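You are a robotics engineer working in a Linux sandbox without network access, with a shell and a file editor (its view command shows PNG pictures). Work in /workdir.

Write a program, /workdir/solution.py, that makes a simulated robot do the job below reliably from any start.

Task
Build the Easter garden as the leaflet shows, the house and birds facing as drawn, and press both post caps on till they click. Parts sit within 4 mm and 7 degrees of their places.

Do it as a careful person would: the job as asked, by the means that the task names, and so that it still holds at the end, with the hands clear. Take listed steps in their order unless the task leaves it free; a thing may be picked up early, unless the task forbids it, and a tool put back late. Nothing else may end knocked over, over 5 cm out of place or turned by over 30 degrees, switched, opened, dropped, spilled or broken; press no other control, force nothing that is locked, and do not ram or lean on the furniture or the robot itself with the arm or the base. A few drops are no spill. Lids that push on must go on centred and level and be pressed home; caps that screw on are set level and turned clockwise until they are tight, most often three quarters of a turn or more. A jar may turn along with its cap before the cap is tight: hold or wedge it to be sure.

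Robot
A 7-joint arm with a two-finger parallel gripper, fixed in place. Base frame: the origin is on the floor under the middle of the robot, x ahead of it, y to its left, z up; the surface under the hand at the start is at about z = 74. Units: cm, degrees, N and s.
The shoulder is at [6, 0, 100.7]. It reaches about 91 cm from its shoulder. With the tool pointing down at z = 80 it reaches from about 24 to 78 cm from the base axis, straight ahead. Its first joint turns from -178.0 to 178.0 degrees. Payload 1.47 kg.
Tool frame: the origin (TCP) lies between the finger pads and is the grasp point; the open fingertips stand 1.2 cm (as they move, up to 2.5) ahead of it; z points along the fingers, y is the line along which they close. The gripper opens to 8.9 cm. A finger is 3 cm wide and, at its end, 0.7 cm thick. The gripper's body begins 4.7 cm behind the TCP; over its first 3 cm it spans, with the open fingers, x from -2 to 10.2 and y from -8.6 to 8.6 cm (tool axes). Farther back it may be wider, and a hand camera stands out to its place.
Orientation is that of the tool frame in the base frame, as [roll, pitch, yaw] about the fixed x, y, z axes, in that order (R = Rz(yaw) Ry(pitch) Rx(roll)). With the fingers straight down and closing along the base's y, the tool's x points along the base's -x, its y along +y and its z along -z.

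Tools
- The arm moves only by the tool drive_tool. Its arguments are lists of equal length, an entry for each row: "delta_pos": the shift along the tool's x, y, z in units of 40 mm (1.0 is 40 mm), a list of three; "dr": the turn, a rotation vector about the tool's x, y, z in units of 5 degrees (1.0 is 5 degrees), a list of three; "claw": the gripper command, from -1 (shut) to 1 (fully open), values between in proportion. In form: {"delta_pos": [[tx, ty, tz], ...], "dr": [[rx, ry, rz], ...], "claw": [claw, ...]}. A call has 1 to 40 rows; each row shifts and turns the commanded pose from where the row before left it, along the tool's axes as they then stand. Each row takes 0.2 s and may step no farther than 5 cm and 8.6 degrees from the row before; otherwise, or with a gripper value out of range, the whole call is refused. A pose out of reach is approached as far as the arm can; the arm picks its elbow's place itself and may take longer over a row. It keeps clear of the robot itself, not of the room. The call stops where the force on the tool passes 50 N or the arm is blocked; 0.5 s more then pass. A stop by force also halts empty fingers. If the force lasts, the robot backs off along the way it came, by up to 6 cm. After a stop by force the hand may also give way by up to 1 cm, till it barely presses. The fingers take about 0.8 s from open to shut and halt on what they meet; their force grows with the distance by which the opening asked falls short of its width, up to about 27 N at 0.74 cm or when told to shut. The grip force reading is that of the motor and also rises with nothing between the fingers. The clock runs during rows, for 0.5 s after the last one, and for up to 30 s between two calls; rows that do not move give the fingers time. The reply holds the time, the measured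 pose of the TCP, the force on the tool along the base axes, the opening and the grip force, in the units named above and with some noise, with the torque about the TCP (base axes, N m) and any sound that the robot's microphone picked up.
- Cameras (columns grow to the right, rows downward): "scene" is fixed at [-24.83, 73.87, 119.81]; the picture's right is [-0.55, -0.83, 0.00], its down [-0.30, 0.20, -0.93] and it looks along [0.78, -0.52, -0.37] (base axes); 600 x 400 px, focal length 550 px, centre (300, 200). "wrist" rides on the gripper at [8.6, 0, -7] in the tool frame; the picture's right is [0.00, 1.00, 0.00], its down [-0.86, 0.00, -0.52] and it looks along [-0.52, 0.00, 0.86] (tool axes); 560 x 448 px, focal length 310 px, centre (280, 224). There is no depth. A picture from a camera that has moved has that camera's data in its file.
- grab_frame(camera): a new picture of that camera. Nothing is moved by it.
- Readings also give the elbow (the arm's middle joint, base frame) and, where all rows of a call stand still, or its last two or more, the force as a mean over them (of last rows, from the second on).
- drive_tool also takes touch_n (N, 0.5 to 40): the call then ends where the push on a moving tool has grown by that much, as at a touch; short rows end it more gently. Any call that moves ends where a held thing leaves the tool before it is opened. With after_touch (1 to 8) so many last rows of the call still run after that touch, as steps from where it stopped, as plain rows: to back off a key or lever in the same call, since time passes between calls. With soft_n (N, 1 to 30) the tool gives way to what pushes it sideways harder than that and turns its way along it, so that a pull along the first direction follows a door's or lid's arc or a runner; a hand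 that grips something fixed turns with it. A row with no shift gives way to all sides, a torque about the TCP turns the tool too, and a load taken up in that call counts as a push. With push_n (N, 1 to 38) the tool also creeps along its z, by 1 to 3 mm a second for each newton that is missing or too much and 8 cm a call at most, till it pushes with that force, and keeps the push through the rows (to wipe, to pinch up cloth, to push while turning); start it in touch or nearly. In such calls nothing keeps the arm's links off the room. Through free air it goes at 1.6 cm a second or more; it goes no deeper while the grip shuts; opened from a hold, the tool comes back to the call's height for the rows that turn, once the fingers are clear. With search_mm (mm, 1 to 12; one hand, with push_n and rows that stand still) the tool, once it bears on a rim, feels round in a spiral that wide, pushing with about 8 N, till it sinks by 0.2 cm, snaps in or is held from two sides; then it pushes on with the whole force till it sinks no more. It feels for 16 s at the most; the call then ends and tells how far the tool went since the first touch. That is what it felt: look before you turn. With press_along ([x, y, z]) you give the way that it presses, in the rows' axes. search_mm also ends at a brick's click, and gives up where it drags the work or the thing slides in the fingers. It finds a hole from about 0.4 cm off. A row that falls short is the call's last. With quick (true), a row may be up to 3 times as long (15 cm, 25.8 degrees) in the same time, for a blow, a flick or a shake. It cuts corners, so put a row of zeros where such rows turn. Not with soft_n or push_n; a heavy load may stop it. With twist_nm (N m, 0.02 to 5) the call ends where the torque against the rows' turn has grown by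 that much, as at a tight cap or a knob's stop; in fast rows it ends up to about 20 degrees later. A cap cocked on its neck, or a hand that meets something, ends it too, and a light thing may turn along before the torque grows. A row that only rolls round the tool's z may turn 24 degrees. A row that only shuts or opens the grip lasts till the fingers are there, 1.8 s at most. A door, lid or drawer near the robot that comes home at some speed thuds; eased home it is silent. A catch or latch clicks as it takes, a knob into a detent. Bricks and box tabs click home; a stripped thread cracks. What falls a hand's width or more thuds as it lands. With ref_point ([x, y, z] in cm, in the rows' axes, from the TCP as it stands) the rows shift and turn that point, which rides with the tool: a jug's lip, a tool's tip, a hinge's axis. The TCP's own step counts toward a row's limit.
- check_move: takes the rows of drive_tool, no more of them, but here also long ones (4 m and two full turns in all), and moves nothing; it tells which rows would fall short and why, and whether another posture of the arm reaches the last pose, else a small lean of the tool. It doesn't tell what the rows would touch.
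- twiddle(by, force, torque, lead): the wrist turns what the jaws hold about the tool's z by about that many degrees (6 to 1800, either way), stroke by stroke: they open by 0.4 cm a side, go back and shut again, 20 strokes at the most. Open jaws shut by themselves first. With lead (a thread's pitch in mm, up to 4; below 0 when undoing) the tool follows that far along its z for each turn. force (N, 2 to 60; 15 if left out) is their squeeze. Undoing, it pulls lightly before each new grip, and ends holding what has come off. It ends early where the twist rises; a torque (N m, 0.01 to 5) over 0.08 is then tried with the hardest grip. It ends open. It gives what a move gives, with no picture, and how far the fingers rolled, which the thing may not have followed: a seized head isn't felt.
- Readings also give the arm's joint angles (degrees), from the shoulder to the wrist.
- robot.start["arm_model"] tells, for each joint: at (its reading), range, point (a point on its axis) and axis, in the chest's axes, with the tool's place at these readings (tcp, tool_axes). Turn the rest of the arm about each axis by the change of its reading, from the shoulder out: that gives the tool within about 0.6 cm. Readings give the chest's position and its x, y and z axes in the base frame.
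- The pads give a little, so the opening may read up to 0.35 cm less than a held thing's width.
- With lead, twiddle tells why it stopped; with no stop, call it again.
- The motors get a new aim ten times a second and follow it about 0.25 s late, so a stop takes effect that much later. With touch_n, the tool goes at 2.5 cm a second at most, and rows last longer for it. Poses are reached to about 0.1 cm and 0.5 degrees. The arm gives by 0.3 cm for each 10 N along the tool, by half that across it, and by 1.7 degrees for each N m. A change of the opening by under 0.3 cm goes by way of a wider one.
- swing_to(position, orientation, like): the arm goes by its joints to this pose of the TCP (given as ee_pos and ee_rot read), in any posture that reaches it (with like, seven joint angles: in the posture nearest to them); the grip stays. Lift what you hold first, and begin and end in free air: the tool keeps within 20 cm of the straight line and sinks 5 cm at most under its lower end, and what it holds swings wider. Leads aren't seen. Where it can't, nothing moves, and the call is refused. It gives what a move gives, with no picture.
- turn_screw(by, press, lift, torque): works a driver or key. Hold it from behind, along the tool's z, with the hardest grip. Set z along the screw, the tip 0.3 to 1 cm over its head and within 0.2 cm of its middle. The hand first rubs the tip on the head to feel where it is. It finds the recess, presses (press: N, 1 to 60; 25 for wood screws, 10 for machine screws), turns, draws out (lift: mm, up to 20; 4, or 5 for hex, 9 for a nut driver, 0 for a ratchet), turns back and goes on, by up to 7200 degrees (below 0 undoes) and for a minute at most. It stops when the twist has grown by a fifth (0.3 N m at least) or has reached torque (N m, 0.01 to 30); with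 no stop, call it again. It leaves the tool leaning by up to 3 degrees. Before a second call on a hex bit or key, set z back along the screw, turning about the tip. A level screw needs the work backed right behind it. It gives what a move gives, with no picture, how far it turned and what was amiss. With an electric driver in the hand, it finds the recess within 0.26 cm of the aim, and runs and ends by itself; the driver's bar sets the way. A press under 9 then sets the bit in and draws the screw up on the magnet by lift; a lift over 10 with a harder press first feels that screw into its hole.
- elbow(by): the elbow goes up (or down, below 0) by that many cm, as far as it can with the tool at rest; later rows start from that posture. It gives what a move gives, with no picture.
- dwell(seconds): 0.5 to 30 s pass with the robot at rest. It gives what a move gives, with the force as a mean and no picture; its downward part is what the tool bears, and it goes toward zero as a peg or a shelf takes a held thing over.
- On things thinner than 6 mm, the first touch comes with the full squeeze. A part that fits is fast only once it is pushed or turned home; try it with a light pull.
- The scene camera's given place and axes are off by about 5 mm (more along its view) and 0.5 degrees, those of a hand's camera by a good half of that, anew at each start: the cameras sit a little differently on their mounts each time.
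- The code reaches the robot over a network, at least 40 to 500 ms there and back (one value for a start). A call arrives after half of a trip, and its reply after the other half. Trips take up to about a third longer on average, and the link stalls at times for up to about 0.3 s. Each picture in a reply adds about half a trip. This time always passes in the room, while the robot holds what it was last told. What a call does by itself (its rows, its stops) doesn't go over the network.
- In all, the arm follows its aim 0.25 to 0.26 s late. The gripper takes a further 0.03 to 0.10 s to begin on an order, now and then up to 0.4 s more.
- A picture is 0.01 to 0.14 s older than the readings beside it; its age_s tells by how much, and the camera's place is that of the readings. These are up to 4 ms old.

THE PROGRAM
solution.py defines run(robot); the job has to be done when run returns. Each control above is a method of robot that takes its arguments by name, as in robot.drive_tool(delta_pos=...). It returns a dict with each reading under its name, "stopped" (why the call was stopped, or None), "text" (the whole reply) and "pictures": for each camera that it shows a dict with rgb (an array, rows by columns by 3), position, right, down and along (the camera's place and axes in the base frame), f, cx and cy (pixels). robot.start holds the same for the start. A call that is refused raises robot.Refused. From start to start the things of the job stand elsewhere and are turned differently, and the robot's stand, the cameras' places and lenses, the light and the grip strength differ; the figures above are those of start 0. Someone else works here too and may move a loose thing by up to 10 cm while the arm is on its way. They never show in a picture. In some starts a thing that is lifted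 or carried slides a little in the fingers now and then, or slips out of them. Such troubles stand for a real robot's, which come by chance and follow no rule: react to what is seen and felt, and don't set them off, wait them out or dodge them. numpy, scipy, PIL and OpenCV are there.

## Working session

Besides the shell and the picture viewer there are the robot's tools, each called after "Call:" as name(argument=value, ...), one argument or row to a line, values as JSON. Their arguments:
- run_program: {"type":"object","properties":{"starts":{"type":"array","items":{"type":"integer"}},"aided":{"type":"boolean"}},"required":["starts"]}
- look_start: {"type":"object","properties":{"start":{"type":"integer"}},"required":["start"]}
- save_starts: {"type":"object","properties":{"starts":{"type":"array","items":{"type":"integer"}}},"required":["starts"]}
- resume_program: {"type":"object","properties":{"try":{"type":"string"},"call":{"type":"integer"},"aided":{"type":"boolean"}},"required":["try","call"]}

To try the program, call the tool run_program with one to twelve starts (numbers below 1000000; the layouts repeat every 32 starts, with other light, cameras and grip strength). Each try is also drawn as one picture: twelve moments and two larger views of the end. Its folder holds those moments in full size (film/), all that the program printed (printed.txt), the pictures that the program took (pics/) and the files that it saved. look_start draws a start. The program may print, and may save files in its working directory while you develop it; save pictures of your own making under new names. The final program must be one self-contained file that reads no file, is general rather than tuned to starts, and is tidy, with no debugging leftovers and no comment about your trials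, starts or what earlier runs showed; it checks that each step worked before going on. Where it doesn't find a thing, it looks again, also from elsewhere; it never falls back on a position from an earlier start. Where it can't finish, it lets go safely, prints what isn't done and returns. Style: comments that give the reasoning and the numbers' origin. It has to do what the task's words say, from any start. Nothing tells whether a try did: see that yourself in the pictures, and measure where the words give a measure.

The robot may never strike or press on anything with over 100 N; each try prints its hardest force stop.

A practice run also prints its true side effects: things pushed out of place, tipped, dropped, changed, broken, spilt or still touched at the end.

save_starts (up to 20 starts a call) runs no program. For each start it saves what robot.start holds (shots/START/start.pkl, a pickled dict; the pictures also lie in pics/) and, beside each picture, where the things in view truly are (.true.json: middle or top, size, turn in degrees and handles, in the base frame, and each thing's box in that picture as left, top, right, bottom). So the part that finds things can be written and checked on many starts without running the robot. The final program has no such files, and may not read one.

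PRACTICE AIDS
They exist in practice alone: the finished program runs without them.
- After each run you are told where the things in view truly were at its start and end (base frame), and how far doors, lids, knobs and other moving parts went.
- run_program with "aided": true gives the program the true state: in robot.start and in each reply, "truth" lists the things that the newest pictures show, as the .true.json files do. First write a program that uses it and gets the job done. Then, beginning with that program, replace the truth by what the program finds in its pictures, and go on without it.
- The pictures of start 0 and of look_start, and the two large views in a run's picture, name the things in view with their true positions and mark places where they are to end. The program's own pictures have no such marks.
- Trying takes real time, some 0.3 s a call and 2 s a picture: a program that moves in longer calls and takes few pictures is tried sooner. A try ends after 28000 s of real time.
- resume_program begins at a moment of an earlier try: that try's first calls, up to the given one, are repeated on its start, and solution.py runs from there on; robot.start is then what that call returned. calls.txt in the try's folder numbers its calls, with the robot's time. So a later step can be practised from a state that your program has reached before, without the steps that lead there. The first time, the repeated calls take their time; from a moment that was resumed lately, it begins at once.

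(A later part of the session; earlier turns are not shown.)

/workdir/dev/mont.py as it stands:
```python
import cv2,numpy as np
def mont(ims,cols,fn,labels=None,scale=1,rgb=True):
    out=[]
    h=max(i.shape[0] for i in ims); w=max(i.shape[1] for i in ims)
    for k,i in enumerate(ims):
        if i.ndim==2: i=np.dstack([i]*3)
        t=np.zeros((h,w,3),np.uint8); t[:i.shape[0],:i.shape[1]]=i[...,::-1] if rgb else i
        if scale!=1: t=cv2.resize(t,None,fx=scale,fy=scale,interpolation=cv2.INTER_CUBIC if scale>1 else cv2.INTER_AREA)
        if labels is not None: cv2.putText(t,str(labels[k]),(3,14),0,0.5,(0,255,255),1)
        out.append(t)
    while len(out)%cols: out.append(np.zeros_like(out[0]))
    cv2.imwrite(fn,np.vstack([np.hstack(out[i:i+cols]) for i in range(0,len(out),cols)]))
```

```bash
cd /workdir; cat src/h_scout.py src/i_fit.py
```

```text
# ---------------------------------------------------------------------------------------------
# Going about and looking
# ---------------------------------------------------------------------------------------------

class Setback(Exception):
    """Something didn't go as planned; the step begins again from what is seen then."""


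class Scout:
    """Takes the hand from place to place, and keeps the world up to date with its camera."""

    TALLEST = 8.0  # no part reaches higher over the mat, however it lies
    SURVEY = ((-30, 8), (-10, -2), (14, 2), (36, 0), (38, 22), (24, 24))  # overlapping views of the mat and its surroundings

    def __init__(self, robot):
        self.robot, self.arm, self.rng = robot, Arm(robot), np.random.default_rng(0)
        self.router = Router(self.arm.kinematics)
        self.world = None
        self.part, self.held = None, None  # what is in the hand, and its pose in the tool's frame

    def load(self, gap=None):
        """The points that ride with the tool."""
        gap = self.arm.gap if gap is None else gap
        points = [HAND, both_sides(FINGER, gap)[0], both_sides(KNUCKLE, gap)[0]]
        return np.vstack(points + ([apply(self.held, self.part.model.skin)] if self.part else []))

    def go_on(self):
        """After a move that should meet nothing."""
        if self.arm.stopped:
            raise Setback("the arm stopped: " + self.arm.stopped)

    def open_to(self, gap, relief):
        """Sets the empty fingers, high enough for them to meet nothing."""
        arm = self.arm
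        if abs(arm.asked_gap - gap) > 0.01:
            clear = raised(relief, arm.aim, np.vstack([self.load(), self.load(gap)]))
            if clear[2, 3] > arm.aim[2, 3] + 1:
                arm.line(clear)
            arm.set_gap(gap)

    def travel(self, T, relief):
        """Up, over and down to T."""
        arm = self.arm
        for least in range(3):
            route = self.router.route(relief, arm.q, arm.aim, T, self.load(), least)
            if route is None:
                break
            if route[0][2, 3] > arm.aim[2, 3] + 0.3:
                arm.line(route[0])
                self.go_on()
            try:
                for swing in route[1]:
                    arm.swing(*swing)
                    self.go_on()
            except self.robot.Refused:
                continue
            if arm.aim[2, 3] > T[2, 3] + 0.1:
                arm.line(T, touch_n=6)
                self.go_on()
            return
        raise Setback("no way there")

    def views_of(self, points, distances, count, slant, skip=(), cautious=False):
        """Pictures of some points. Cautious, the hand stays over whatever may lie about unseen."""
        world = self.world
        relief = Relief(world.kit, world.shapes(), self.TALLEST) if cautious else world.relief()
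        if self.part is None:
            self.open_to(Arm.WIDEST, relief)
        views = []
        for T in self.router.viewpoints(self.arm, relief, world.screens(*skip), points, self.load(), distances, count, slant):
            self.travel(T, relief)
            views.append(self.arm.look())
        return views

    def find_plate(self):
        """The plate's rough pose and the picture of it, taken high over the green things that the scene camera sees."""
        arm = self.arm
        scene = View(self.robot.grab_frame(camera="scene")["pictures"]["scene"], np.eye(4))
        ahead = [turn(UP, a)[:2, 0] * 48 for a in (0, 35, -35, 70, -70)]
        for middle in [patch.mean(0) for patch in green_patches(scene)[:2]] + ahead:
            for _ in range(2):  # the second look is centred on the green that the first one shows
                T = arm.looking(np.r_[middle, TABLE_Z], -UP, 45, np.r_[middle, 0], 8)
                q, reached = arm.kinematics.inverse(T)
                if not reached[0]:
                    break
                try:
                    arm.swing(T, q[0])
                except self.robot.Refused:
                    break
                view = arm.look()
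                plate, patches = plate_in(view), green_patches(view)
                if plate is not None:
                    return plate, view
                if not patches:
                    break
                middle = patches[0].mean(0)
        raise Setback("the plate wasn't found")

    def get_bearings(self):
        """Finds the kit, corrects the camera's mount on the plate, and notes where every part lies."""
        self.arm.mount[:] = np.eye(4)
        plate, view = self.find_plate()
        self.world = world = World(plate, [view])
        world.leaflet.T = find_leaflet([Evidence(view, world)], world, self.rng)
        views = [view] + self.views_of(apply(plate, PLATE.corners), (27, 32), 3, 35, [world.plate], cautious=True)
        plate, support = calibrate(plate, views, world.screens(world.plate))
        if support < 0.7 or len(views) < 3:
            raise Setback("the pictures of the plate don't agree")
        leaflet, self.world = world.leaflet, World(plate, views)
        world, self.world.leaflet = self.world, leaflet
        views += self.survey()
        self.track(world.holders, views)
        leaflet.T = None
        leaflet.T = find_leaflet([Evidence(view, world) for view in views], world, self.rng)
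        for part in world.parts:
            if part.T is None:
                self.identify(part, views)

    def survey(self):
        return [view for at in self.SURVEY
                for view in self.views_of(apply(self.world.kit, [(*at, 0)]), (36, 42), 1, 0, self.world.parts, cautious=True)]

    def track(self, carrier, views):
        """Follows the plate or the holders, which lie loose on the table. Tells whether the views show it."""
        others = self.world.screens(carrier) + ([(self.part.model, self.arm.T @ self.held)] if self.part else [])
        level = near(carrier.T, carrier.model.middle, (0.3, 0.3, 0.01), (0.01, 0.01, 1.5))
        T, support = fit(carrier.model, carrier.T, views, level, (7, 4, 2.5, 1.5), others)
        if support > 0.5:
            self.world.shift(carrier, T)
        return support > 0.5

    def refind_plate(self):
        world = self.world
        views = self.views_of(apply(world.plate.T, [PLATE.middle]), (42,), 1, 0, world.things(), cautious=True)
        if not self.track(world.plate, views):
            plate, view = self.find_plate()
            world.shift(world.plate, shifted(plate, (world.kit[2, 3] - plate[2, 3]) * UP))
            self.track(world.plate, [view])

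    def identify(self, part, views, around=None, within=np.inf, thorough=False):
        """Looks for a part in the views, and notes where it lies. Tells whether it was there."""
        world = self.world
        evidences, others = [Evidence(view, world, [part]) for view in views], world.screens(part)
        places = spot(part.model, evidences, world, around, within)[:3]
        sightings = [recognise(part.model, place, evidences, world, others, self.rng) for place in places]
        if part.T is not None:
            sightings.append(Sighting(part.model, part.T, evidences, others))
        best = max((s for s in sightings if s.holds), key=lambda s: s.merit, default=None)
        if best:
            best = refine(part.model, best, evidences, others) if thorough else best
            part.T = best.T
            self.dbg = best
        return bool(best)

    def search(self, part, around=None):
        """Looks for a part where it last was, and failing that all over the table."""
        part.T = part.carrier = None
        if around is not None and self.identify(part, self.views_of(around[None], (32, 38), 3, 25, cautious=True), around, 20):
            return
        if not self.identify(part, self.survey()):
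            raise Setback("it is nowhere to be seen")

    def locate(self, part):
        """Measures a loose part's pose from close by, and sees to it that its neighbours are as noted."""
        for _ in range(3):
            if part.T is None:
                self.search(part)
            place = apply(part.T, part.model.core.middle)
            views = self.views_of(apply(part.T, part.model.corners), (20, 25, 31), 3, 35, [part])
            if len(views) < 2 or not self.identify(part, views, place, 12, thorough=True):
                self.search(part, place)
            elif np.linalg.norm(apply(part.T, part.model.core.middle) - place) < 4:  # else it was at the pictures' edge
                self.review(views, part)
                return views
        raise Setback("its pose stays unclear")

    def review(self, views, but):
        """Checks the other loose parts that the views show, and looks for those that are gone."""
        world = self.world
        for part in [p for p in world.parts if p is not but and p.T is not None and p.carrier is None]:
            place = apply(part.T, part.model.core.middle)
            showing = [view for view in views if view.shows(view.pixels(place), 25)]
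            if len(showing) < 2:
                continue
            sighting = Sighting(part.model, part.T, [Evidence(view, world, [part]) for view in showing], world.screens(part))
            if sighting.holds and sighting.support > 0.6:
                part.T = sighting.T
            elif sighting.area > part.model.radius ** 2 and not self.identify(part, views, place, 14):
                self.search(part, place)


# ---------------------------------------------------------------------------------------------
# Picking up, setting in and pressing home
# ---------------------------------------------------------------------------------------------

class Fitter(Scout):
    """Carries out single moves, checking each stage by touch and by eye."""

    PUSH = 14.0  # N; a peg is a press fit that takes about 8 N
    HOME = 0.15  # cm that a part may stand proud, well inside the 0.4 that the task allows

    def pick(self, part, move, views):
        arm, world, model = self.arm, self.world, part.model
        relief = world.relief()
        self.open_to(move.opening, relief)
        self.travel(approach_to(part.T @ move.tool), relief)
        self.last_look(part, views)
        tool = part.T @ move.tool
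        arm.line(along_tool(tool, -3.0), step=1.0, touch_n=4)
        if not arm.stopped:
            arm.line(tool, step=0.5, touch_n=4)
        if np.linalg.norm(arm.T[:3, 3] - tool[:3, 3]) < 0.35:
            arm.set_gap(0)
            if -0.45 < arm.gap - move.width < 0.25:  # the pads give by up to 0.35 cm
                # The fingers have centred the part; along the pads it is where they found it.
                self.held = pose(apply(inv(arm.T), tool[:3, 3]) * [1, 0, 1]) @ inv(move.tool)
                self.part, self.lay, self.grip = part, part.T, arm.gap
                part.T = part.carrier = None
                arm.line(shifted(arm.aim, 1.5 * UP), step=0.4)
                return self.check_grip()
            arm.set_gap(max(move.opening, arm.gap + 0.5))
        part.carrier = None
        part.shunned.append(tool)
        self.withdraw()
        raise Setback("the fingers didn't get it")

    def last_look(self, part, views):
        """Someone may have moved the part while the arm was on its way."""
        world, model, view = self.world, part.model, self.arm.look()
        if part.carrier:
            self.track(part.carrier, [view])
        others = world.screens(part)
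        seen = Sighting(model, part.T, [Evidence(view, world, [part])], others, near(part.T, model.middle, (0.2, 0.2, 0.02), (1, 1, 3)))
        shift, turned = differ(model, seen.T, part.T)
        self.dbg = seen
        if seen.support < 0.5 or shift > (0.4 if part.carrier else 0.2) or turned > 8:
            part.carrier = None
            raise Setback("it isn't where it was")
        part.T = fit(model, part.T, views + [view], near(part.T, model.middle, 0.1, 1), (1.5,), others)[0] if views else seen.T

    def check_grip(self):
        if self.arm.gap < 0.5 * self.grip:
            self.last_seen = apply(self.arm.T @ self.held, self.part.model.middle)
            self.part = None
            raise Setback("it slipped out of the fingers")

    def withdraw(self):
        self.arm.line(along_tool(self.arm.aim, -3.0), step=0.75)
        self.arm.line(shifted(self.arm.aim, 3 * UP))

    def regard(self, carrier):
        """One picture tells how the part sits in the fingers, and where the carrier below it is."""
        arm, model, view = self.arm, self.part.model, self.arm.look()
        found = carrier is self.world.mat or self.track(carrier, [view])
        evidences, axes = [Evidence(view, self.world)], arm.T[:3, :3]
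        pinch = arm.T @ pose((0, 0, fingertip(arm.gap) - 1))
        T, centre = arm.T @ self.held, apply(inv(arm.T @ self.held), pinch[:3, 3])

        def sighting(guess, shift, degrees):
            return Sighting(model, guess, evidences, (), near(guess, centre, (shift, 0.02, shift), degrees, axes))

        best = sighting(T, 0.04, (1.5, 1.5, 1.5))
        guesses = [shifted(pinch @ pose(R=turn(Y_AXIS, a)) @ inv(pinch) @ T, -drop * UP) for a in (0, -10, 10, -25, 25) for drop in (0, 0.4, 0.9)]
        guesses += [] if model.round else [T @ pose(R=turn(UP, a)) for a in (-30, -15, 15, 30, 45)]
        slid = max((sighting(guess, 0.2, (3, 8, 8)) for guess in guesses), key=lambda s: s.merit)
        self.dbg = best, slid, T
        if slid.merit > best.merit + 0.3 * best.area:
            best = slid
        self.held = inv(arm.T) @ best.T
        return found

    def settle(self, T):
        """Goes to T and takes out what the joints' friction leaves over."""
        arm = self.arm
        arm.line(T, step=0.5, touch_n=4)
        for _ in range(2):
            corners = apply(self.held, self.part.model.corners)
            if arm.stopped or np.abs(apply(arm.T, corners) - apply(T, corners))[:, :2].max() < 0.12:
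                break
            arm.line(T @ inv(arm.T) @ arm.aim)

    def place(self, move, seats):
        """Takes the held part to one of the seats and lets go of it there. Gives that seat."""
        arm, world = self.arm, self.world
        for _ in range(3):
            relief = world.relief()
            self.travel(raised(relief, move.seat.T @ inv(self.held), self.load()), relief)
            self.check_grip()
            if not self.regard(move.seat.carrier):
                if move.seat.carrier is not world.plate:
                    raise Setback("the holder doesn't show")
                self.refind_plate()
                continue
            # With the part as it really sits, another of the seats may suit the hand better.
            now = (arm.T @ self.held)[:3, :3]
            nearby = [Seat(s.carrier, s.on_carrier, s.depth, s.cost + turn_size(s.T[:3, :3], now) / 30) for s in seats]
            move = plan_move(Grasps([inv(self.held)], [move.width], [move.opening], [0.0]), None, nearby, relief, self.router)
            if move is None:
                raise Setback("it sits too badly in the fingers")
            above = raised(relief, move.seat.T @ inv(self.held), self.load())
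            if turn_size(above[:3, :3], arm.aim[:3, :3]) > 25 or np.linalg.norm(above[:3, 3] - arm.aim[:3, 3]) > 4:
                continue
            arm.line(above)
            if self.insert(move.seat):
                self.let_go(move.opening, move.seat.carrier)
                return move.seat
        raise Setback("it didn't go in")

    def insert(self, seat):
        """From straight above, lowers the part into its seat. Tells whether it went in."""
        arm = self.arm

        def tool(height):
            return shifted(seat.T @ inv(self.held), height * UP)

        def proud():
            return (arm.T @ self.held)[2, 3] - seat.T[2, 3]

        arm.line(tool(seat.depth + 0.5), step=0.5, touch_n=4)
        self.check_grip()
        if seat.depth == 0:
            if not arm.stopped:
                arm.line(tool(-0.4), step=0.1, touch_n=2)
            return proud() < 0.8
        if arm.stopped:
            return False
        self.regard(seat.carrier)
        self.settle(tool(seat.depth + 0.2))
        arm.line(shifted(arm.aim, -(seat.depth + 1.0) * UP), step=0.15, touch_n=self.PUSH)
        if proud() > seat.depth - 0.3:  # on the rim; once in the hole, a search would drag the plate about
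            arm.stay(3, push_n=self.PUSH, search_mm=4, press_along=(-arm.T[2, :3]).tolist())
        self.check_grip()
        if proud() < seat.depth - 0.5:
            return True
        arm.line(shifted(arm.T, 1.5 * UP), step=0.4)
        return False

    def let_go(self, opening, carrier):
        arm, part = self.arm, self.part
        arm.line(arm.T)  # takes the load off, so that nothing springs when the fingers open
        part.T, part.carrier = arm.T @ self.held, None if carrier is self.world.mat else carrier
        self.part = None
        arm.set_gap(opening)
        self.withdraw()

    def standing(self, part, seat, views):
        """How high the views show the part over its seat; None if it doesn't stand there."""
        world, model = self.world, part.model
        self.track(seat.carrier, views)
        evidences, others = [Evidence(view, world, [part]) for view in views], world.screens(part)
        guesses = [shifted(seat.T, height * UP) for height in np.arange(0, seat.depth, 0.45)]
        best = max((Sighting(model, T, evidences, others, near(T, (0, 0, 0), (0.04, 0.04, 0.4), 2)) for T in guesses), key=lambda s: s.merit)
        shift, turned = differ(model, best.T, shifted(seat.T, (best.T[2, 3] - seat.T[2, 3]) * UP))
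        self.dbg = best
        if best.support < 0.5 or shift > 0.3 or turned > 5:
            return None
        part.T = best.T
        return best.T[2, 3] - seat.T[2, 3]

    def press(self, part, force):
        """Presses on the top of a part with the shut fingers. Gives the robot's reply at the push."""
        arm, relief = self.arm, self.world.relief()
        points = apply(part.T, part.model.points)
        top = points[points[:, 2] > points[:, 2].max() - 0.1]
        top = np.r_[top[:, :2].mean(0), top[:, 2].max()]
        down = [self.world.plate.T[:3, :3] @ turn(UP, a) @ turn(X_AXIS, 180) for a in range(0, 360, 15)]
        tools = np.array([pose(top + (fingertip(0) + 0.3) * UP, R) for R in down])
        q, good = self.router.postures(relief, tools)
        free = room(relief, tools, 0.0)
        cost = np.where(good & (free >= 0), cramp(free) + strain_of(q) + np.abs(q - arm.q).max(1) / 180, np.inf)
        if not np.isfinite(cost.min()):
            raise Setback("there is no room to press it")
        tool = tools[cost.argmin()]
        self.open_to(0.0, relief)
        self.travel(tool, relief)
        arm.line(shifted(tool, -(1.5 + force * Arm.GIVE[2]) * UP), step=0.15, touch_n=force)
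        reply = arm.text
        arm.line(shifted(tool, 5 * UP))
        return reply
```

```bash
cd /workdir; cat src/j_job.py; cat dev/hooks.py dev/mk.sh dev/cfg.py
```

```text
# ---------------------------------------------------------------------------------------------
# The job
# ---------------------------------------------------------------------------------------------

def leaflet_steps():
    """In the leaflet's order: the part, its foot's pose on the plate, and how deep it goes in."""
    def at(xy, z, facing=0):
        return pose((*xy, z), turn(UP, facing))

    pegged, socketed = PLATE_TOP - PEG, PLATE_TOP - SOCKET
    shoulder = pegged + 4.7  # of the posts; the pickets' tips stand 3 cm higher, the posts' pins 1.8 cm
    return ([(POST, at((x, FENCE_Y), pegged), PEG) for x in POST_XS]
            + [(PICKET, at((x, FENCE_Y), socketed), SOCKET) for x in PICKET_XS]
            + [(RAIL, at((0, FENCE_Y), shoulder), 3.0)]
            + [(CAP, at((x, FENCE_Y), shoulder + 0.8), 1.0) for x in POST_XS]
            + [(HOUSE, at(HOUSE_HOLE, pegged), PEG), (ROOF, at(HOUSE_HOLE, pegged + 5.69), PEG)]
            + [(TULIPS[paint], at(hole, socketed), SOCKET) for paint, hole in TULIP_HOLES.items()]
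            + [(HEN, at(HEN_HOLE, pegged), PEG)]  # looks to the right
            + [(CHICK, at(hole, pegged, -90), PEG) for hole in CHICK_HOLES]  # look to the front
            + [(EGG, at(EGG_HOLE, pegged), PEG)])


# The holders in which a part can be stood up for a new grasp: their holes, the depth, and the ways that it fits.
STANDS = {POST: (RACKED_POSTS, PEG, 4), PICKET: (RACKED_PICKETS, SOCKET, 2), HOUSE: ([HOUSE_STAND], PEG, 2),
          **{model: (PEG_STANDS, PEG, 4) for model in (HEN, CHICK, EGG)},
          **{model: (TULIP_STANDS, SOCKET, 12) for model in TULIPS.values()}}


class Builder(Fitter):
    """Decides which move comes next, and starts over where one goes wrong."""

    DETOUR = 4.0  # what a second grasp costs, on the scale of a move's costs
    ATTEMPTS = 4

    def free_spots(self, relief):
        """The two roomiest places on the mat, away from the table's edge and at an easy reach."""
        kit = self.world.kit
        grid = apply(kit, box(np.arange(-34.0, 35), np.arange(-2.0, 22), (0,)))
        cost = -sum((relief.at(grid, margin) < kit[2, 3] + 0.05) * 1.0 for margin in (1.5, 2.5, 3.5, 4.5, 6.0))
        cost += 0.15 * (relief.at(grid, 10.0) - kit[2, 3]) + abs(np.linalg.norm((grid - self.router.kinematics.shoulder)[:, :2], axis=1) - 48) / 12
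        first = grid[cost.argmin()]
        return [first, grid[np.where(np.linalg.norm(grid - first, axis=1) > 10, cost, np.inf).argmin()]]

    def rests(self, model, R, relief):
        """Seats on the mat for a part in the attitude R, in every heading."""
        seats = []
        for rank, place in enumerate(self.free_spots(relief)):
            for heading in range(0, 360, 30):
                turned = turn(UP, heading) @ R
                T = pose(place - turned @ model.middle * [1, 1, 0] - (model.points @ turned[2]).min() * UP, turned)
                if headroom(relief, T[None], model.skin, 0.7)[0] > -0.05:
                    seats.append(Seat(self.world.mat, inv(self.world.mat.T) @ T, 0, 0.5 * rank))
        return seats

    def stands(self, model, relief):
        holes, depth, ways = STANDS.get(model, ((), 0, 0))
        seats = [Seat(self.world.holders, pose((*hole, HOLDER_TOP - depth), turn(UP, 360 * k / ways)), depth)
                 for hole in holes for k in range(ways)]
        body = model.skin[model.skin[:, 2] > depth + 0.1]
        return [seat for seat in seats if min(headroom(relief, seat.T[None], points, 0.4)[0] for points in (body, [depth * UP])) > -0.05]

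    def grasps_on(self, part):
        grasps = Grasps.on(part.model, part.T)
        for tool in part.shunned:
            grasps.cost += 4 * (turn_size((part.T @ grasps.tools)[:, :3, :3], tool[:3, :3]) < 20)
        return grasps

    def plan(self, part, seats):
        """The next move toward the seats, and all the seats that would do for that move; None if there is none."""
        model, relief, grasps = part.model, self.world.relief(part), self.grasps_on(part)
        direct = plan_move(grasps, part.T, seats, relief, self.router)
        if direct and direct.cost < 2 * self.DETOUR:
            return direct, seats
        # By way of a stand or a free spot; each is worth what the move from there to the seats would cost.
        lying = model.settled(part.T[:3, :3])
        attitudes = [lying] * int(lying[2, 2] < 0.99) + [np.eye(3)] * (model in (ROOF, CAP, RAIL, HOUSE))
        stops = []
        for group in [self.stands(model, relief)] + [self.rests(model, R, relief) for R in attitudes]:
            onward = Grasps.on(model, group[0].T) if group else None
            known = {}
            for stop in group:
                key = tuple(stop.T[:3, :3].round(2).ravel()) if stop.depth == 0 else tuple(stop.T[:3, 3 if model.round else slice(4)].round(2).ravel())
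                if key not in known:
                    known[key] = plan_move(onward, stop.T, seats[::2 if model.round else 1], relief, self.router)
                if known[key]:
                    stop.cost += self.DETOUR + known[key].cost
                    stops.append(stop)
        detour = plan_move(grasps, part.T, stops, relief, self.router)
        if direct and not (detour and detour.cost < direct.cost):
            return direct, seats
        if detour:
            return detour, stops
        return self.plan_aside(part)

    def plan_aside(self, part):
        """Any move to a free spot, as upright as can be."""
        model, relief, R = part.model, self.world.relief(part), part.T[:3, :3]
        stops, attitudes = self.stands(model, relief), []
        righting = np.cross(R[:, 2], UP) + 1e-3 * R[:, 1]
        for attempt in [R, *(turn(righting, a) @ R for a in (50, 100) if a < angle(R[:, 2], UP) + 10), *(R @ turn(UP, a) for a in (90, -90))]:
            settled = model.settled(attempt)
            if all(angle(settled[2], other[2]) > 20 for other in attitudes):
                attitudes.append(settled)
                for stop in self.rests(model, settled, relief):
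                    stop.cost += angle(settled[:, 2], UP) / 10 + 4 * (len(attitudes) == 1)
                    stops.append(stop)
        move = plan_move(self.grasps_on(part), part.T, stops, relief, self.router)
        return move and (move, stops)

    def clear_away(self, part):
        """Takes a part that is in the way to a free spot."""
        views = self.locate(part)
        planned = self.plan_aside(part)
        if planned:
            self.pick(part, planned[0], views)
            self.place(*planned)
        return bool(planned)

    def loose_near(self, points, distance, but):
        """The loose parts that come so near to the points, nearest first."""
        tree = cKDTree(points[:, :2])
        gaps = {p: tree.query(apply(p.T, p.model.skin)[:, :2])[0].min() for p in self.world.parts
                if p is not but and p.T is not None and p.carrier is None}
        return sorted((p for p in gaps if gaps[p] < distance), key=gaps.get)

    def advance(self, part, seats):
        """Makes one move for the sake of a step. Gives the seat if the part is now in it."""
        for other in self.loose_near(apply(seats[0].T, part.model.skin), 0.5, part):
            if self.clear_away(other):
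                return None
        views = [] if part.carrier else self.locate(part)
        planned = self.plan(part, seats)
        if not planned:
            if not any(self.clear_away(other) for other in self.loose_near(apply(part.T, part.model.skin), 8, part)):
                raise Setback("the hand can't get at it")
            return None
        self.pick(part, planned[0], views)
        seat = self.place(*planned)
        return seat if seat.carrier is self.world.plate else None

    def confirm(self, part, seat):
        """Sees that a part stands in its seat, and presses it home if it isn't."""
        for force in (20, 30, None):
            height = self.standing(part, seat, [self.arm.look()])
            if height is None or height > self.HOME:
                height = self.standing(part, seat, self.views_of(apply(seat.T, part.model.corners), (20, 25), 2, 45, [part]))
            if height is not None and height < self.HOME:
                return
            if height is None or force is None:
                part.carrier = None
                raise Setback("it doesn't stand in its place")
            self.press(part, force)

    def recover(self):
        """Gets the hand empty and into free air."""
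        if self.part is None:
            return
        try:
            self.check_grip()
            model, relief = self.part.model, self.world.relief()
            stops = self.stands(model, relief) + self.rests(model, model.settled(self.lay[:3, :3]), relief)
            grasp = Grasps([inv(self.held)], [self.arm.gap], [self.arm.gap + 1.2], [0.0])
            move = plan_move(grasp, None, stops, relief, self.router)
            if move:
                self.place(move, stops)
        except Setback as setback:
            print(f"While setting it down: {setback}.")
        if self.part:  # as it is, straight down on a free spot
            relief = self.world.relief()
            try:
                self.travel(raised(relief, pose(self.free_spots(relief)[0], self.arm.aim[:3, :3]), self.load()), relief)
            except Setback:
                pass
            self.arm.line(shifted(self.arm.aim, (self.world.kit[2, 3] - self.arm.aim[2, 3]) * UP), step=0.4, touch_n=3)
            self.let_go(self.arm.gap + 1.2, self.world.mat)

    def do_step(self, model, on_plate, depth):
        """Gives the part that now stands there and its seat, or None."""
        world = self.world
        seats = [Seat(world.plate, on_plate @ S, depth) for S in model.symmetries]
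        part = min((p for p in world.parts if p.model is model and p.carrier is not world.plate), key=lambda p: p.T is None)
        for _ in range(self.ATTEMPTS):
            try:
                seat = self.advance(part, seats)
                if seat:
                    self.confirm(part, seat)
                    if model is CAP:
                        self.press(part, 35)
                    return part, seat
            except Setback as setback:
                print(f"The {part.name}: {setback}.")
                self.recover()
        return None

    def build(self):
        self.get_bearings()
        for step in leaflet_steps():
            self.do_step(*step)


def run(robot):
    Builder(robot).build()


# ---- development hooks ----
import pickle, time, os, traceback, re, copy
np.set_printoptions(precision=2, suppress=True, linewidth=220)
LOG = open('log.txt', 'w'); T0 = time.time(); STATE = dict(calls=0, depth=0, job=None, pics=[])
ALL = [MAT, HOLDERS, PLATE, LEAFLET, POST, PICKET, RAIL, CAP, HOUSE, ROOF, HEN, CHICK, EGG, *TULIPS.values()]
def log(*a):
    LOG.write(f"[{STATE['calls']:4d} {time.time()-T0:5.0f}] " + '  ' * STATE['depth'] + ' '.join(map(str, a)) + '\n'); LOG.flush()
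class Pk(pickle.Pickler):
    def persistent_id(self, o):
        if isinstance(o, Model): return ALL.index(o)
        if isinstance(o, Relief): return 'relief'
        if isinstance(o, type) and o in (World, Thing, Seat, Kinematics): return o.__name__
class Un(pickle.Unpickler):
    def persistent_load(self, i): return None if i == 'relief' else globals()[i] if isinstance(i, str) else ALL[i]
def kitp(T, m=None):
    w = STATE['job'].world; A = inv(w.kit) @ T
    return f"{apply(A, m.middle) if m else A[:3,3]} tilt {angle(A[:3,2],UP):.0f} yaw {np.degrees(np.arctan2(A[1,0],A[0,0])):.0f}"
def snap(job):
    w = job.world
    return None if w is None else dict(things=[(t.name, ALL.index(t.model), t.T, None if t.carrier is None else t.carrier.name) for t in (w.mat, w.holders, w.plate, w.leaflet, *w.parts)],
                                       tint=w.tint, held=job.held if job.part else None, part=job.part and w.parts.index(job.part))
class Spy:
    def __init__(s, r): s.r = r; s.start = r.start; s.Refused = r.Refused
    def __getattr__(s, n):
        f = getattr(s.r, n)
        def g(**k):
            STATE['calls'] += 1
            try: o = f(**k)
            except s.r.Refused as e: log('REFUSED', n, e); raise
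            job = STATE['job']
            if n == 'grab_frame':
                if job: STATE['pics'].append(dict(call=STATE['calls'], cam=k['camera'], pic={a: b for a, b in o['pictures'][k['camera']].items() if a != 'rgb'}, T=camera_pose(o['pictures'][k['camera']]) @ inv(job.arm.camera), gap=job.arm.gap, mount=job.arm.mount.copy(), snap=snap(job), truth=o.get('truth')))
            else:
                extra = [l for l in o['text'].split('\n') if l and not re.match(r'(time|ee_pos|ee_rot|force|torque|finger_gap|grasp_force|joint angles|elbow|chest|joints allow|stopped in)', l) and not (l.startswith('mean force') and 'push_n' not in k)]
                opts = {a: b for a, b in k.items() if a in ('touch_n', 'push_n', 'search_mm')}
                if extra or o['stopped'] or np.linalg.norm(o['force']) > 3 or STATE.get('verbose'):
                    h = ''
                    if STATE.get('seat') and job.part: h = 'foot %s' % apply(inv(STATE['seat'].T) @ pose(o['ee_pos'], Rotation.from_euler('xyz', o['ee_rot'], degrees=True).as_matrix()) @ job.held, np.zeros(3))
                    log('.', *opts.values(), 'F', o['force'], 'gap', o['finger_gap'], h, '|', (o['stopped'] or '').replace('stopped in ', '').replace('the force on the tool changed by as much as was asked', 'TOUCH').split(';')[0][:90], '|', ' '.join(extra)[:200])
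            return o
        return g
def wrap(cls, name, before=None, after=None):
    f = getattr(cls, name)
    def g(self, *a, **k):
        if before:
            t = before(self, *a, **k)
            if t: log(name, t)
        STATE['depth'] += 1
        try: r = f(self, *a, **k)
        except Setback as e: log('SETBACK in', name, e); raise
        finally: STATE['depth'] -= 1
        if after:
            t = after(self, r, *a, **k)
            if t: log(name, '->', t)
        return r
    setattr(cls, name, g)
def sight(s): return f"sup {s.support:.2f} paint {s.paint:.1f} area {s.area:.1f} merit {s.merit:.1f}"
def movetxt(job, part, pl):
    if not pl: return 'NONE'
    m = pl[0]; K = job.world.kit; a, b = inv(K) @ part.T @ m.tool, inv(K) @ m.seat.T @ m.tool
    return f"to {m.seat.carrier.name} {kitp(m.seat.T)} cost {m.cost:.1f} w {m.width} open {m.opening:.1f} lean {angle(a[:3,2],-UP):.0f}/{angle(b[:3,2],-UP):.0f} cam {a[:3,0].round(1)} {b[:3,0].round(1)} tcp {m.tool[:3,3]}"
def reg(job, r, c):
    b, s, T = job.dbg; A = job.arm.T[:3, :3]; m = job.part.model
    def d(X):
        e = difference(X, T, np.zeros(3)).reshape(2, 3) @ A; return f"{e[0]} {np.degrees(e[1]).round(1)}"
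    return f"{r} kept {d(b.T)} {sight(b)} | slid {d(s.T)} {sight(s)} {'TAKEN' if np.allclose(job.arm.T @ job.held, s.T) else ''}"
def step_before(job, model, T, depth):
    n = STATE['step'] = STATE.get('step', -1) + 1
    with open(f'state{n:02d}.pkl', 'wb') as f:
        Pk(f).dump(dict(step=n, calls=STATE['calls'], world=job.world, kin=job.arm.kinematics, mount=job.arm.mount, camera=job.arm.camera, aim=job.arm.aim, asked=job.arm.asked_gap, q=job.arm.q, done=getattr(job, 'done', None)))
    pickle.dump(STATE['pics'], open('pics.pkl', 'wb'))
    return f"==== {n} {[p.name for p in job.world.parts if p.model is model][0]}"
def ins_before(job, seat): STATE['seat'] = seat; STATE['verbose'] = VERBOSE
def ins_after(job, r, seat): STATE['seat'] = None; STATE['verbose'] = False; return str(r)
def track_before(job, c, v): STATE['was'] = c.T
def track_after(job, r, c, v):
    e = difference(c.T, STATE['was'], c.model.middle)
    if not r or np.abs(e[:2]).max() > 0.06 or abs(e[5]) > 0.004: return f"{c.name} {r} {e[:2]} {np.degrees(e[5]):.2f}"
wrap(Builder, 'do_step', step_before, lambda j, r, *a: None if r else 'FAILED')
wrap(Builder, 'plan', None, lambda j, r, p, s: movetxt(j, p, r))
wrap(Builder, 'plan_aside', None, lambda j, r, p: movetxt(j, p, r))
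wrap(Builder, 'clear_away', lambda j, p: p.name)
wrap(Builder, 'recover', lambda j: 'holding' if j.part else None)
wrap(Scout, 'identify', None, lambda j, r, p, *a, **k: f"{p.name} {r} " + (kitp(p.T, p.model) + ' ' + sight(j.dbg) if r else ''))
wrap(Scout, 'search', lambda j, p, *a: p.name)
wrap(Scout, 'track', track_before, track_after)
wrap(Scout, 'get_bearings', None, lambda j, r: f"kit {j.world.kit[:3,3]} mount {j.arm.mount[:3,3]} leaflet {kitp(j.world.leaflet.T)}")
wrap(Fitter, 'pick', None, lambda j, r, p, m, v: f"gap {j.arm.gap} of {m.width} off {(j.held @ m.tool)[:3,3]}")
wrap(Fitter, 'last_look', lambda j, p, v: STATE.update(wasp=p.T), lambda j, r, p, v: f"{difference(p.T, STATE['wasp'], p.model.middle)[:3]} {sight(j.dbg)}")
wrap(Fitter, 'regard', None, reg)
wrap(Fitter, 'insert', ins_before, ins_after)
wrap(Fitter, 'standing', None, lambda j, r, p, s, v: f"{r if r is None else round(r,2)} n{len(v)} {sight(j.dbg)} {difference(j.dbg.T, s.T, p.model.middle)[:3]} turn {differ(p.model, j.dbg.T, s.T)[1]:.1f}")
wrap(Fitter, 'press', lambda j, p, f: f"{p.name} {f}")
_run = run
def run(robot):
    spy = Spy(robot)
    try:
        if RESUME:
            st = Un(open(RESUME, 'rb')).load(); s0 = dict(robot.start)
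            job = Builder.__new__(Builder); arm = Arm.__new__(Arm)
            arm.robot, arm.kinematics, arm.mount, arm.camera, arm.aim, arm.asked_gap = spy, st['kin'], st['mount'], st['camera'], st['aim'], st['asked']; arm.read(robot.start)
            job.robot, job.arm, job.rng, job.router, job.world, job.part, job.held = spy, arm, np.random.default_rng(0), Router(arm.kinematics), st['world'], None, None
            job.world.shift(job.world.plate, job.world.plate.T); STATE.update(job=job, calls=st['calls'], step=st['step'] - 1); job.done = st['done']
            steps = leaflet_steps()
            for k in (STEPS or range(st['step'], len(steps))):
                STATE['step'] = k - 1; job.do_step(*steps[k])
        else:
            job = STATE['job'] = Builder(spy)
            if STEPS:
                job.get_bearings(); steps = leaflet_steps()
                for k in STEPS: STATE['step'] = k - 1; job.do_step(*steps[k])
            else: job.build()
    except Exception: log(traceback.format_exc()); print(traceback.format_exc()[-600:])
    pickle.dump(STATE['pics'], open('pics.pkl', 'wb')); log('end')
#!/bin/bash
# mk.sh [STEPS] [RESUME] [VERBOSE]
cd /workdir; printf '\nSTEPS=%s\nRESUME=%s\nVERBOSE=%s\n' "${1:-None}" "${2:-None}" "${3:-False}" > dev/cfg.py
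cat src/*.py dev/cfg.py dev/hooks.py > solution.py; python3 -m py_compile solution.py; python3 -m pyflakes solution.py 2>/dev/null | head

STEPS=None
RESUME=None
VERBOSE=True
```

```bash
cd /workdir; ls runs/011_start10 | head -50; wc runs/011_start10/log.txt; cat dev/lib.py | head -120
```

```text
calls.txt
film
film.png
log.txt
pics
pics.pkl
printed.txt
solution.py
state00.pkl
state01.pkl
state02.pkl
state03.pkl
state04.pkl
state05.pkl
state06.pkl
state07.pkl
state08.pkl
state09.pkl
state10.pkl
state11.pkl
state12.pkl
state13.pkl
state14.pkl
state15.pkl
state16.pkl
state17.pkl
state18.pkl
state19.pkl
  441  8923 43822 runs/011_start10/log.txt
import glob,os,pickle,time,sys,json
_src=os.path.join(os.path.dirname(os.path.abspath(__file__)),'..','src')
for _f in sorted(glob.glob(_src+'/*.py')): exec(compile(open(_f).read(),_f,'exec'))
from mont import mont
np.set_printoptions(precision=3,suppress=True,linewidth=200)
def overlay(things,v,S=2,at=None,half=None,gamma=.75,col=(0,255,255),others=()):
    if at is None: M=np.array([[S,0,(S-1)/2],[0,S,(S-1)/2]]); size=tuple((v.size*S).astype(int))
    else: c=v.pixels(at); M=np.array([[S,0,half*S-S*c[0]],[0,S,half*S-S*c[1]]]); size=(int(2*half*S),)*2
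    im=cv2.warpAffine(v.rgb,M,size,flags=cv2.INTER_CUBIC); im=(255*(im/255.)**gamma).astype(np.uint8)
    for m,T in things:
        p,n=outline(m,T,v,others)
        for q in v.pixels(apply(T,p))@M[:,:2].T+M[:,2]: cv2.circle(im,tuple(np.round(q).astype(int)),1 if S>2 else 0,col,-1)
    return im
def views_of(run,mount=None):
    mount=np.eye(4) if mount is None else mount; L=pickle.load(open(f'/workdir/runs/{run}/log.pkl','rb'))
    out=[]
    for l in L:
        v=View(l['pic'],mount,l['T'],l['gap']) if l['cam']=='wrist' else View(l['pic'],np.eye(4)); v.tag=l.get('tag'); v.truth=l.get('truth'); v.cam=l['cam']; out.append(v)
    return out
def yaw(T): return np.degrees(np.arctan2(T[1,0],T[0,0]))
def cal_views(run):
    K,m=pickle.load(open(f'/workdir/runs/{run}/cal.pkl','rb')); return K,views_of(run,m)
def topview(vs,K,z=0,S=8,U=(-58,58),W=(-16,52),grid=10):
    u,w=np.meshgrid(np.arange(U[0],U[1],1/S),np.arange(W[1],W[0],-1/S)); X=apply(K,np.stack([u,w,u*0+z],-1)); best=np.full(u.shape,1e9); im=np.zeros(u.shape+(3,),np.uint8)
    for v in vs:
        p=v.pixels(X); d=np.linalg.norm((X-v.T[:3,3])[...,:2],axis=-1)/(v.T[2,3]-74); ok=v.shows(p,1)&(d<best); best[ok]=d[ok]
        im[ok]=cv2.remap(v.rgb,p.astype(np.float32),None,cv2.INTER_LINEAR)[ok]
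    for k in range(-60,60,grid):
        if U[0]<k<U[1]: im[::5,int((k-U[0])*S)]=255; cv2.putText(im,str(k),(int((k-U[0])*S),im.shape[0]-3),0,.4,(255,255,0))
        if W[0]<k<W[1]: im[int((W[1]-k)*S),::5]=255; cv2.putText(im,str(k),(2,int((W[1]-k)*S)),0,.4,(255,255,0))
    return im
def shape_fit(fn,par,free,items,dof=(),reaches=(5,3,2,1.5),sig=.5):
    """items: list of [T,views]; fits shared shape parameters and each item's pose"""
    par=dict(par); par0=dict(par); E=np.eye(6)[list(dof)]; nd=len(dof)
    def pts(raw,key):
        k,i,j,t=key; P=[np.asarray(r[0],float) for r in raw]; off=np.cumsum([0]+[len(p) for p in P]); P=np.vstack(P); return P[off[k]+i]*(1-t)[:,None]+P[off[k]+j]*t[:,None]
    for reach in reaches:
        m=Model(*fn(**par)); own=np.concatenate([[k]*len(s.ends) for k,s in enumerate(m.solids)]); ends=np.vstack([s.ends for s in m.solids]); D=[]
        for n,(T,vs) in enumerate(items):
            for mt in match(m,T,vs,reach):
                a,d=m.edges[:,0],m.edges[:,1]-m.edges[:,0]; t=((mt[1][:,None]-a)*d).sum(-1)/(d*d).sum(-1); e=np.linalg.norm(a+np.clip(t,0,1)[...,None]*d-mt[1][:,None],axis=-1).argmin(1)
                D.append((n,mt,(own[e],ends[e,0],ends[e,1],t[np.arange(len(e)),e])))
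        def un(x): return {**par,**dict(zip(free,x))},[nudged(T,x[len(free)+n*nd:len(free)+n*nd+nd]@E if nd else np.zeros(6),T[:3,3]) for n,(T,_) in enumerate(items)]
        def res(x):
            p,Ts=un(x); raw=fn(**p)
            return np.concatenate([misses(Ts[n],mt[0],pts(raw,key),mt[2],mt[3])*mt[4] for n,mt,key in D]+[[(p[k]-par0[k])/sig for k in free]])
        s=least_squares(res,np.r_[[par[k] for k in free],np.zeros(nd*len(items))],loss='cauchy',f_scale=max(.3,reach/5),max_nfev=12)
        par,Ts=un(s.x)
        for it,T in zip(items,Ts): it[0]=T
    print(fn.__name__,'med',np.median(np.abs(s.fun)).round(2),{k:round(float(par[k]),3) for k in free}); return par
import inspect
def defaults(fn): return {k:p.default for k,p in inspect.signature(fn).parameters.items()}
def labels(v,things,step=1):
    yy,xx=np.mgrid[:448:step,:560:step]; rays=v.rays(np.c_[xx.ravel(),yy.ravel()]); best=np.full(len(rays),np.inf); lab=np.full(len(rays),'',object)
    for m,T in things:
        d,k=cast(m.solids,apply(inv(T),v.T[:3,3]),rays@T[:3,:3]); w=d<best; best[w]=d[w]; lab[w]=m.paints[k[w]]
    return lab.reshape(xx.shape)
def truth_of(s):
    out={}
    for f in glob.glob(f'/workdir/shots/{s%32}/pics/*.true.json'):
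        for t in json.load(open(f))['things']: out[(t['name'],*t['centre'])]=t
    return list(out.values())
NAMES={'hen house':HOUSE,'hen house roof':ROOF,'wooden hen':HEN,'peg chick':CHICK,'garden egg':EGG,'post cap':CAP,'fence picket':PICKET,'fence post':POST,'fence rail':RAIL}
def vs_truth(m,T,truth):
    c=apply(T,m.middle); cand=[t for t in truth if NAMES.get(t['name'])is m or ('tulip' in t['name'] and m in TULIPS.values())]
    cand=[t for t in cand if np.linalg.norm(t['centre']-c)<4]
    tilt=angle(T[:3,2],UP)
    if not cand: return f'tilt {tilt:.0f}'
    t=min(cand,key=lambda t:np.linalg.norm(t['centre']-c)); per=360/len(m.symmetries)
    y=yaw(T)+90*(m is CHICK) if not m.round else np.degrees(np.arctan2(T[1,2],T[0,2]))+90
    if m.round: per=360
    return f"d {np.round(c-t['centre'],2)} tilt {tilt:.0f}/{t['tilt']} dyaw {(y-t['yaw']+per/2)%per-per/2:.1f}"
ALL = [MAT, HOLDERS, PLATE, LEAFLET, POST, PICKET, RAIL, CAP, HOUSE, ROOF, HEN, CHICK, EGG, *TULIPS.values()]
def runpath(run): return glob.glob(f'/workdir/runs/{int(run):03d}_*')[0]
def shots(run):
    L=pickle.load(open(runpath(run)+'/pics.pkl','rb')); F=sorted((f for f in glob.glob(runpath(run)+'/pics/*.png') if '/000_' not in f),key=lambda f:int(os.path.basename(f).split('_')[0]))
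    J=[np.array(json.load(open(f[:-3]+'json'))['position']) for f in F]
    for p in L: p['file']=F[int(np.argmin([np.abs(j-p['pic']['position']).sum() for j in J]))]
    return {p['call']:p for p in L}
def shot(run,call,P=None,off=0):
    """view, world, held part (or None), record"""
    p=(P or shots(run))[call]; f=p['file']
    pic=dict(p['pic'],rgb=cv2.imread(f)[...,::-1]); v=View(pic,p['mount'].copy(),p['T'],p['gap']) if p['cam']=='wrist' else View(pic,np.eye(4))
    s=p['snap']
    if s is None: return v,None,None,p
    W=World.__new__(World); th=[Thing(n,ALL[k],T) for n,k,T,c in s['things']]; W.mat,W.holders,W.plate,W.leaflet=th[:4]; W.parts=th[4:]; W.tint=s['tint']
    for t,(n,k,T,c) in zip(th,s['things']): t.carrier={'plate':W.plate,'holders':W.holders,None:None}[c]
    W.ground=W.relief(W.leaflet,*W.parts); p['held']=s['held']
    return v,W,(None if s['part'] is None else W.parts[s['part']]),p
```

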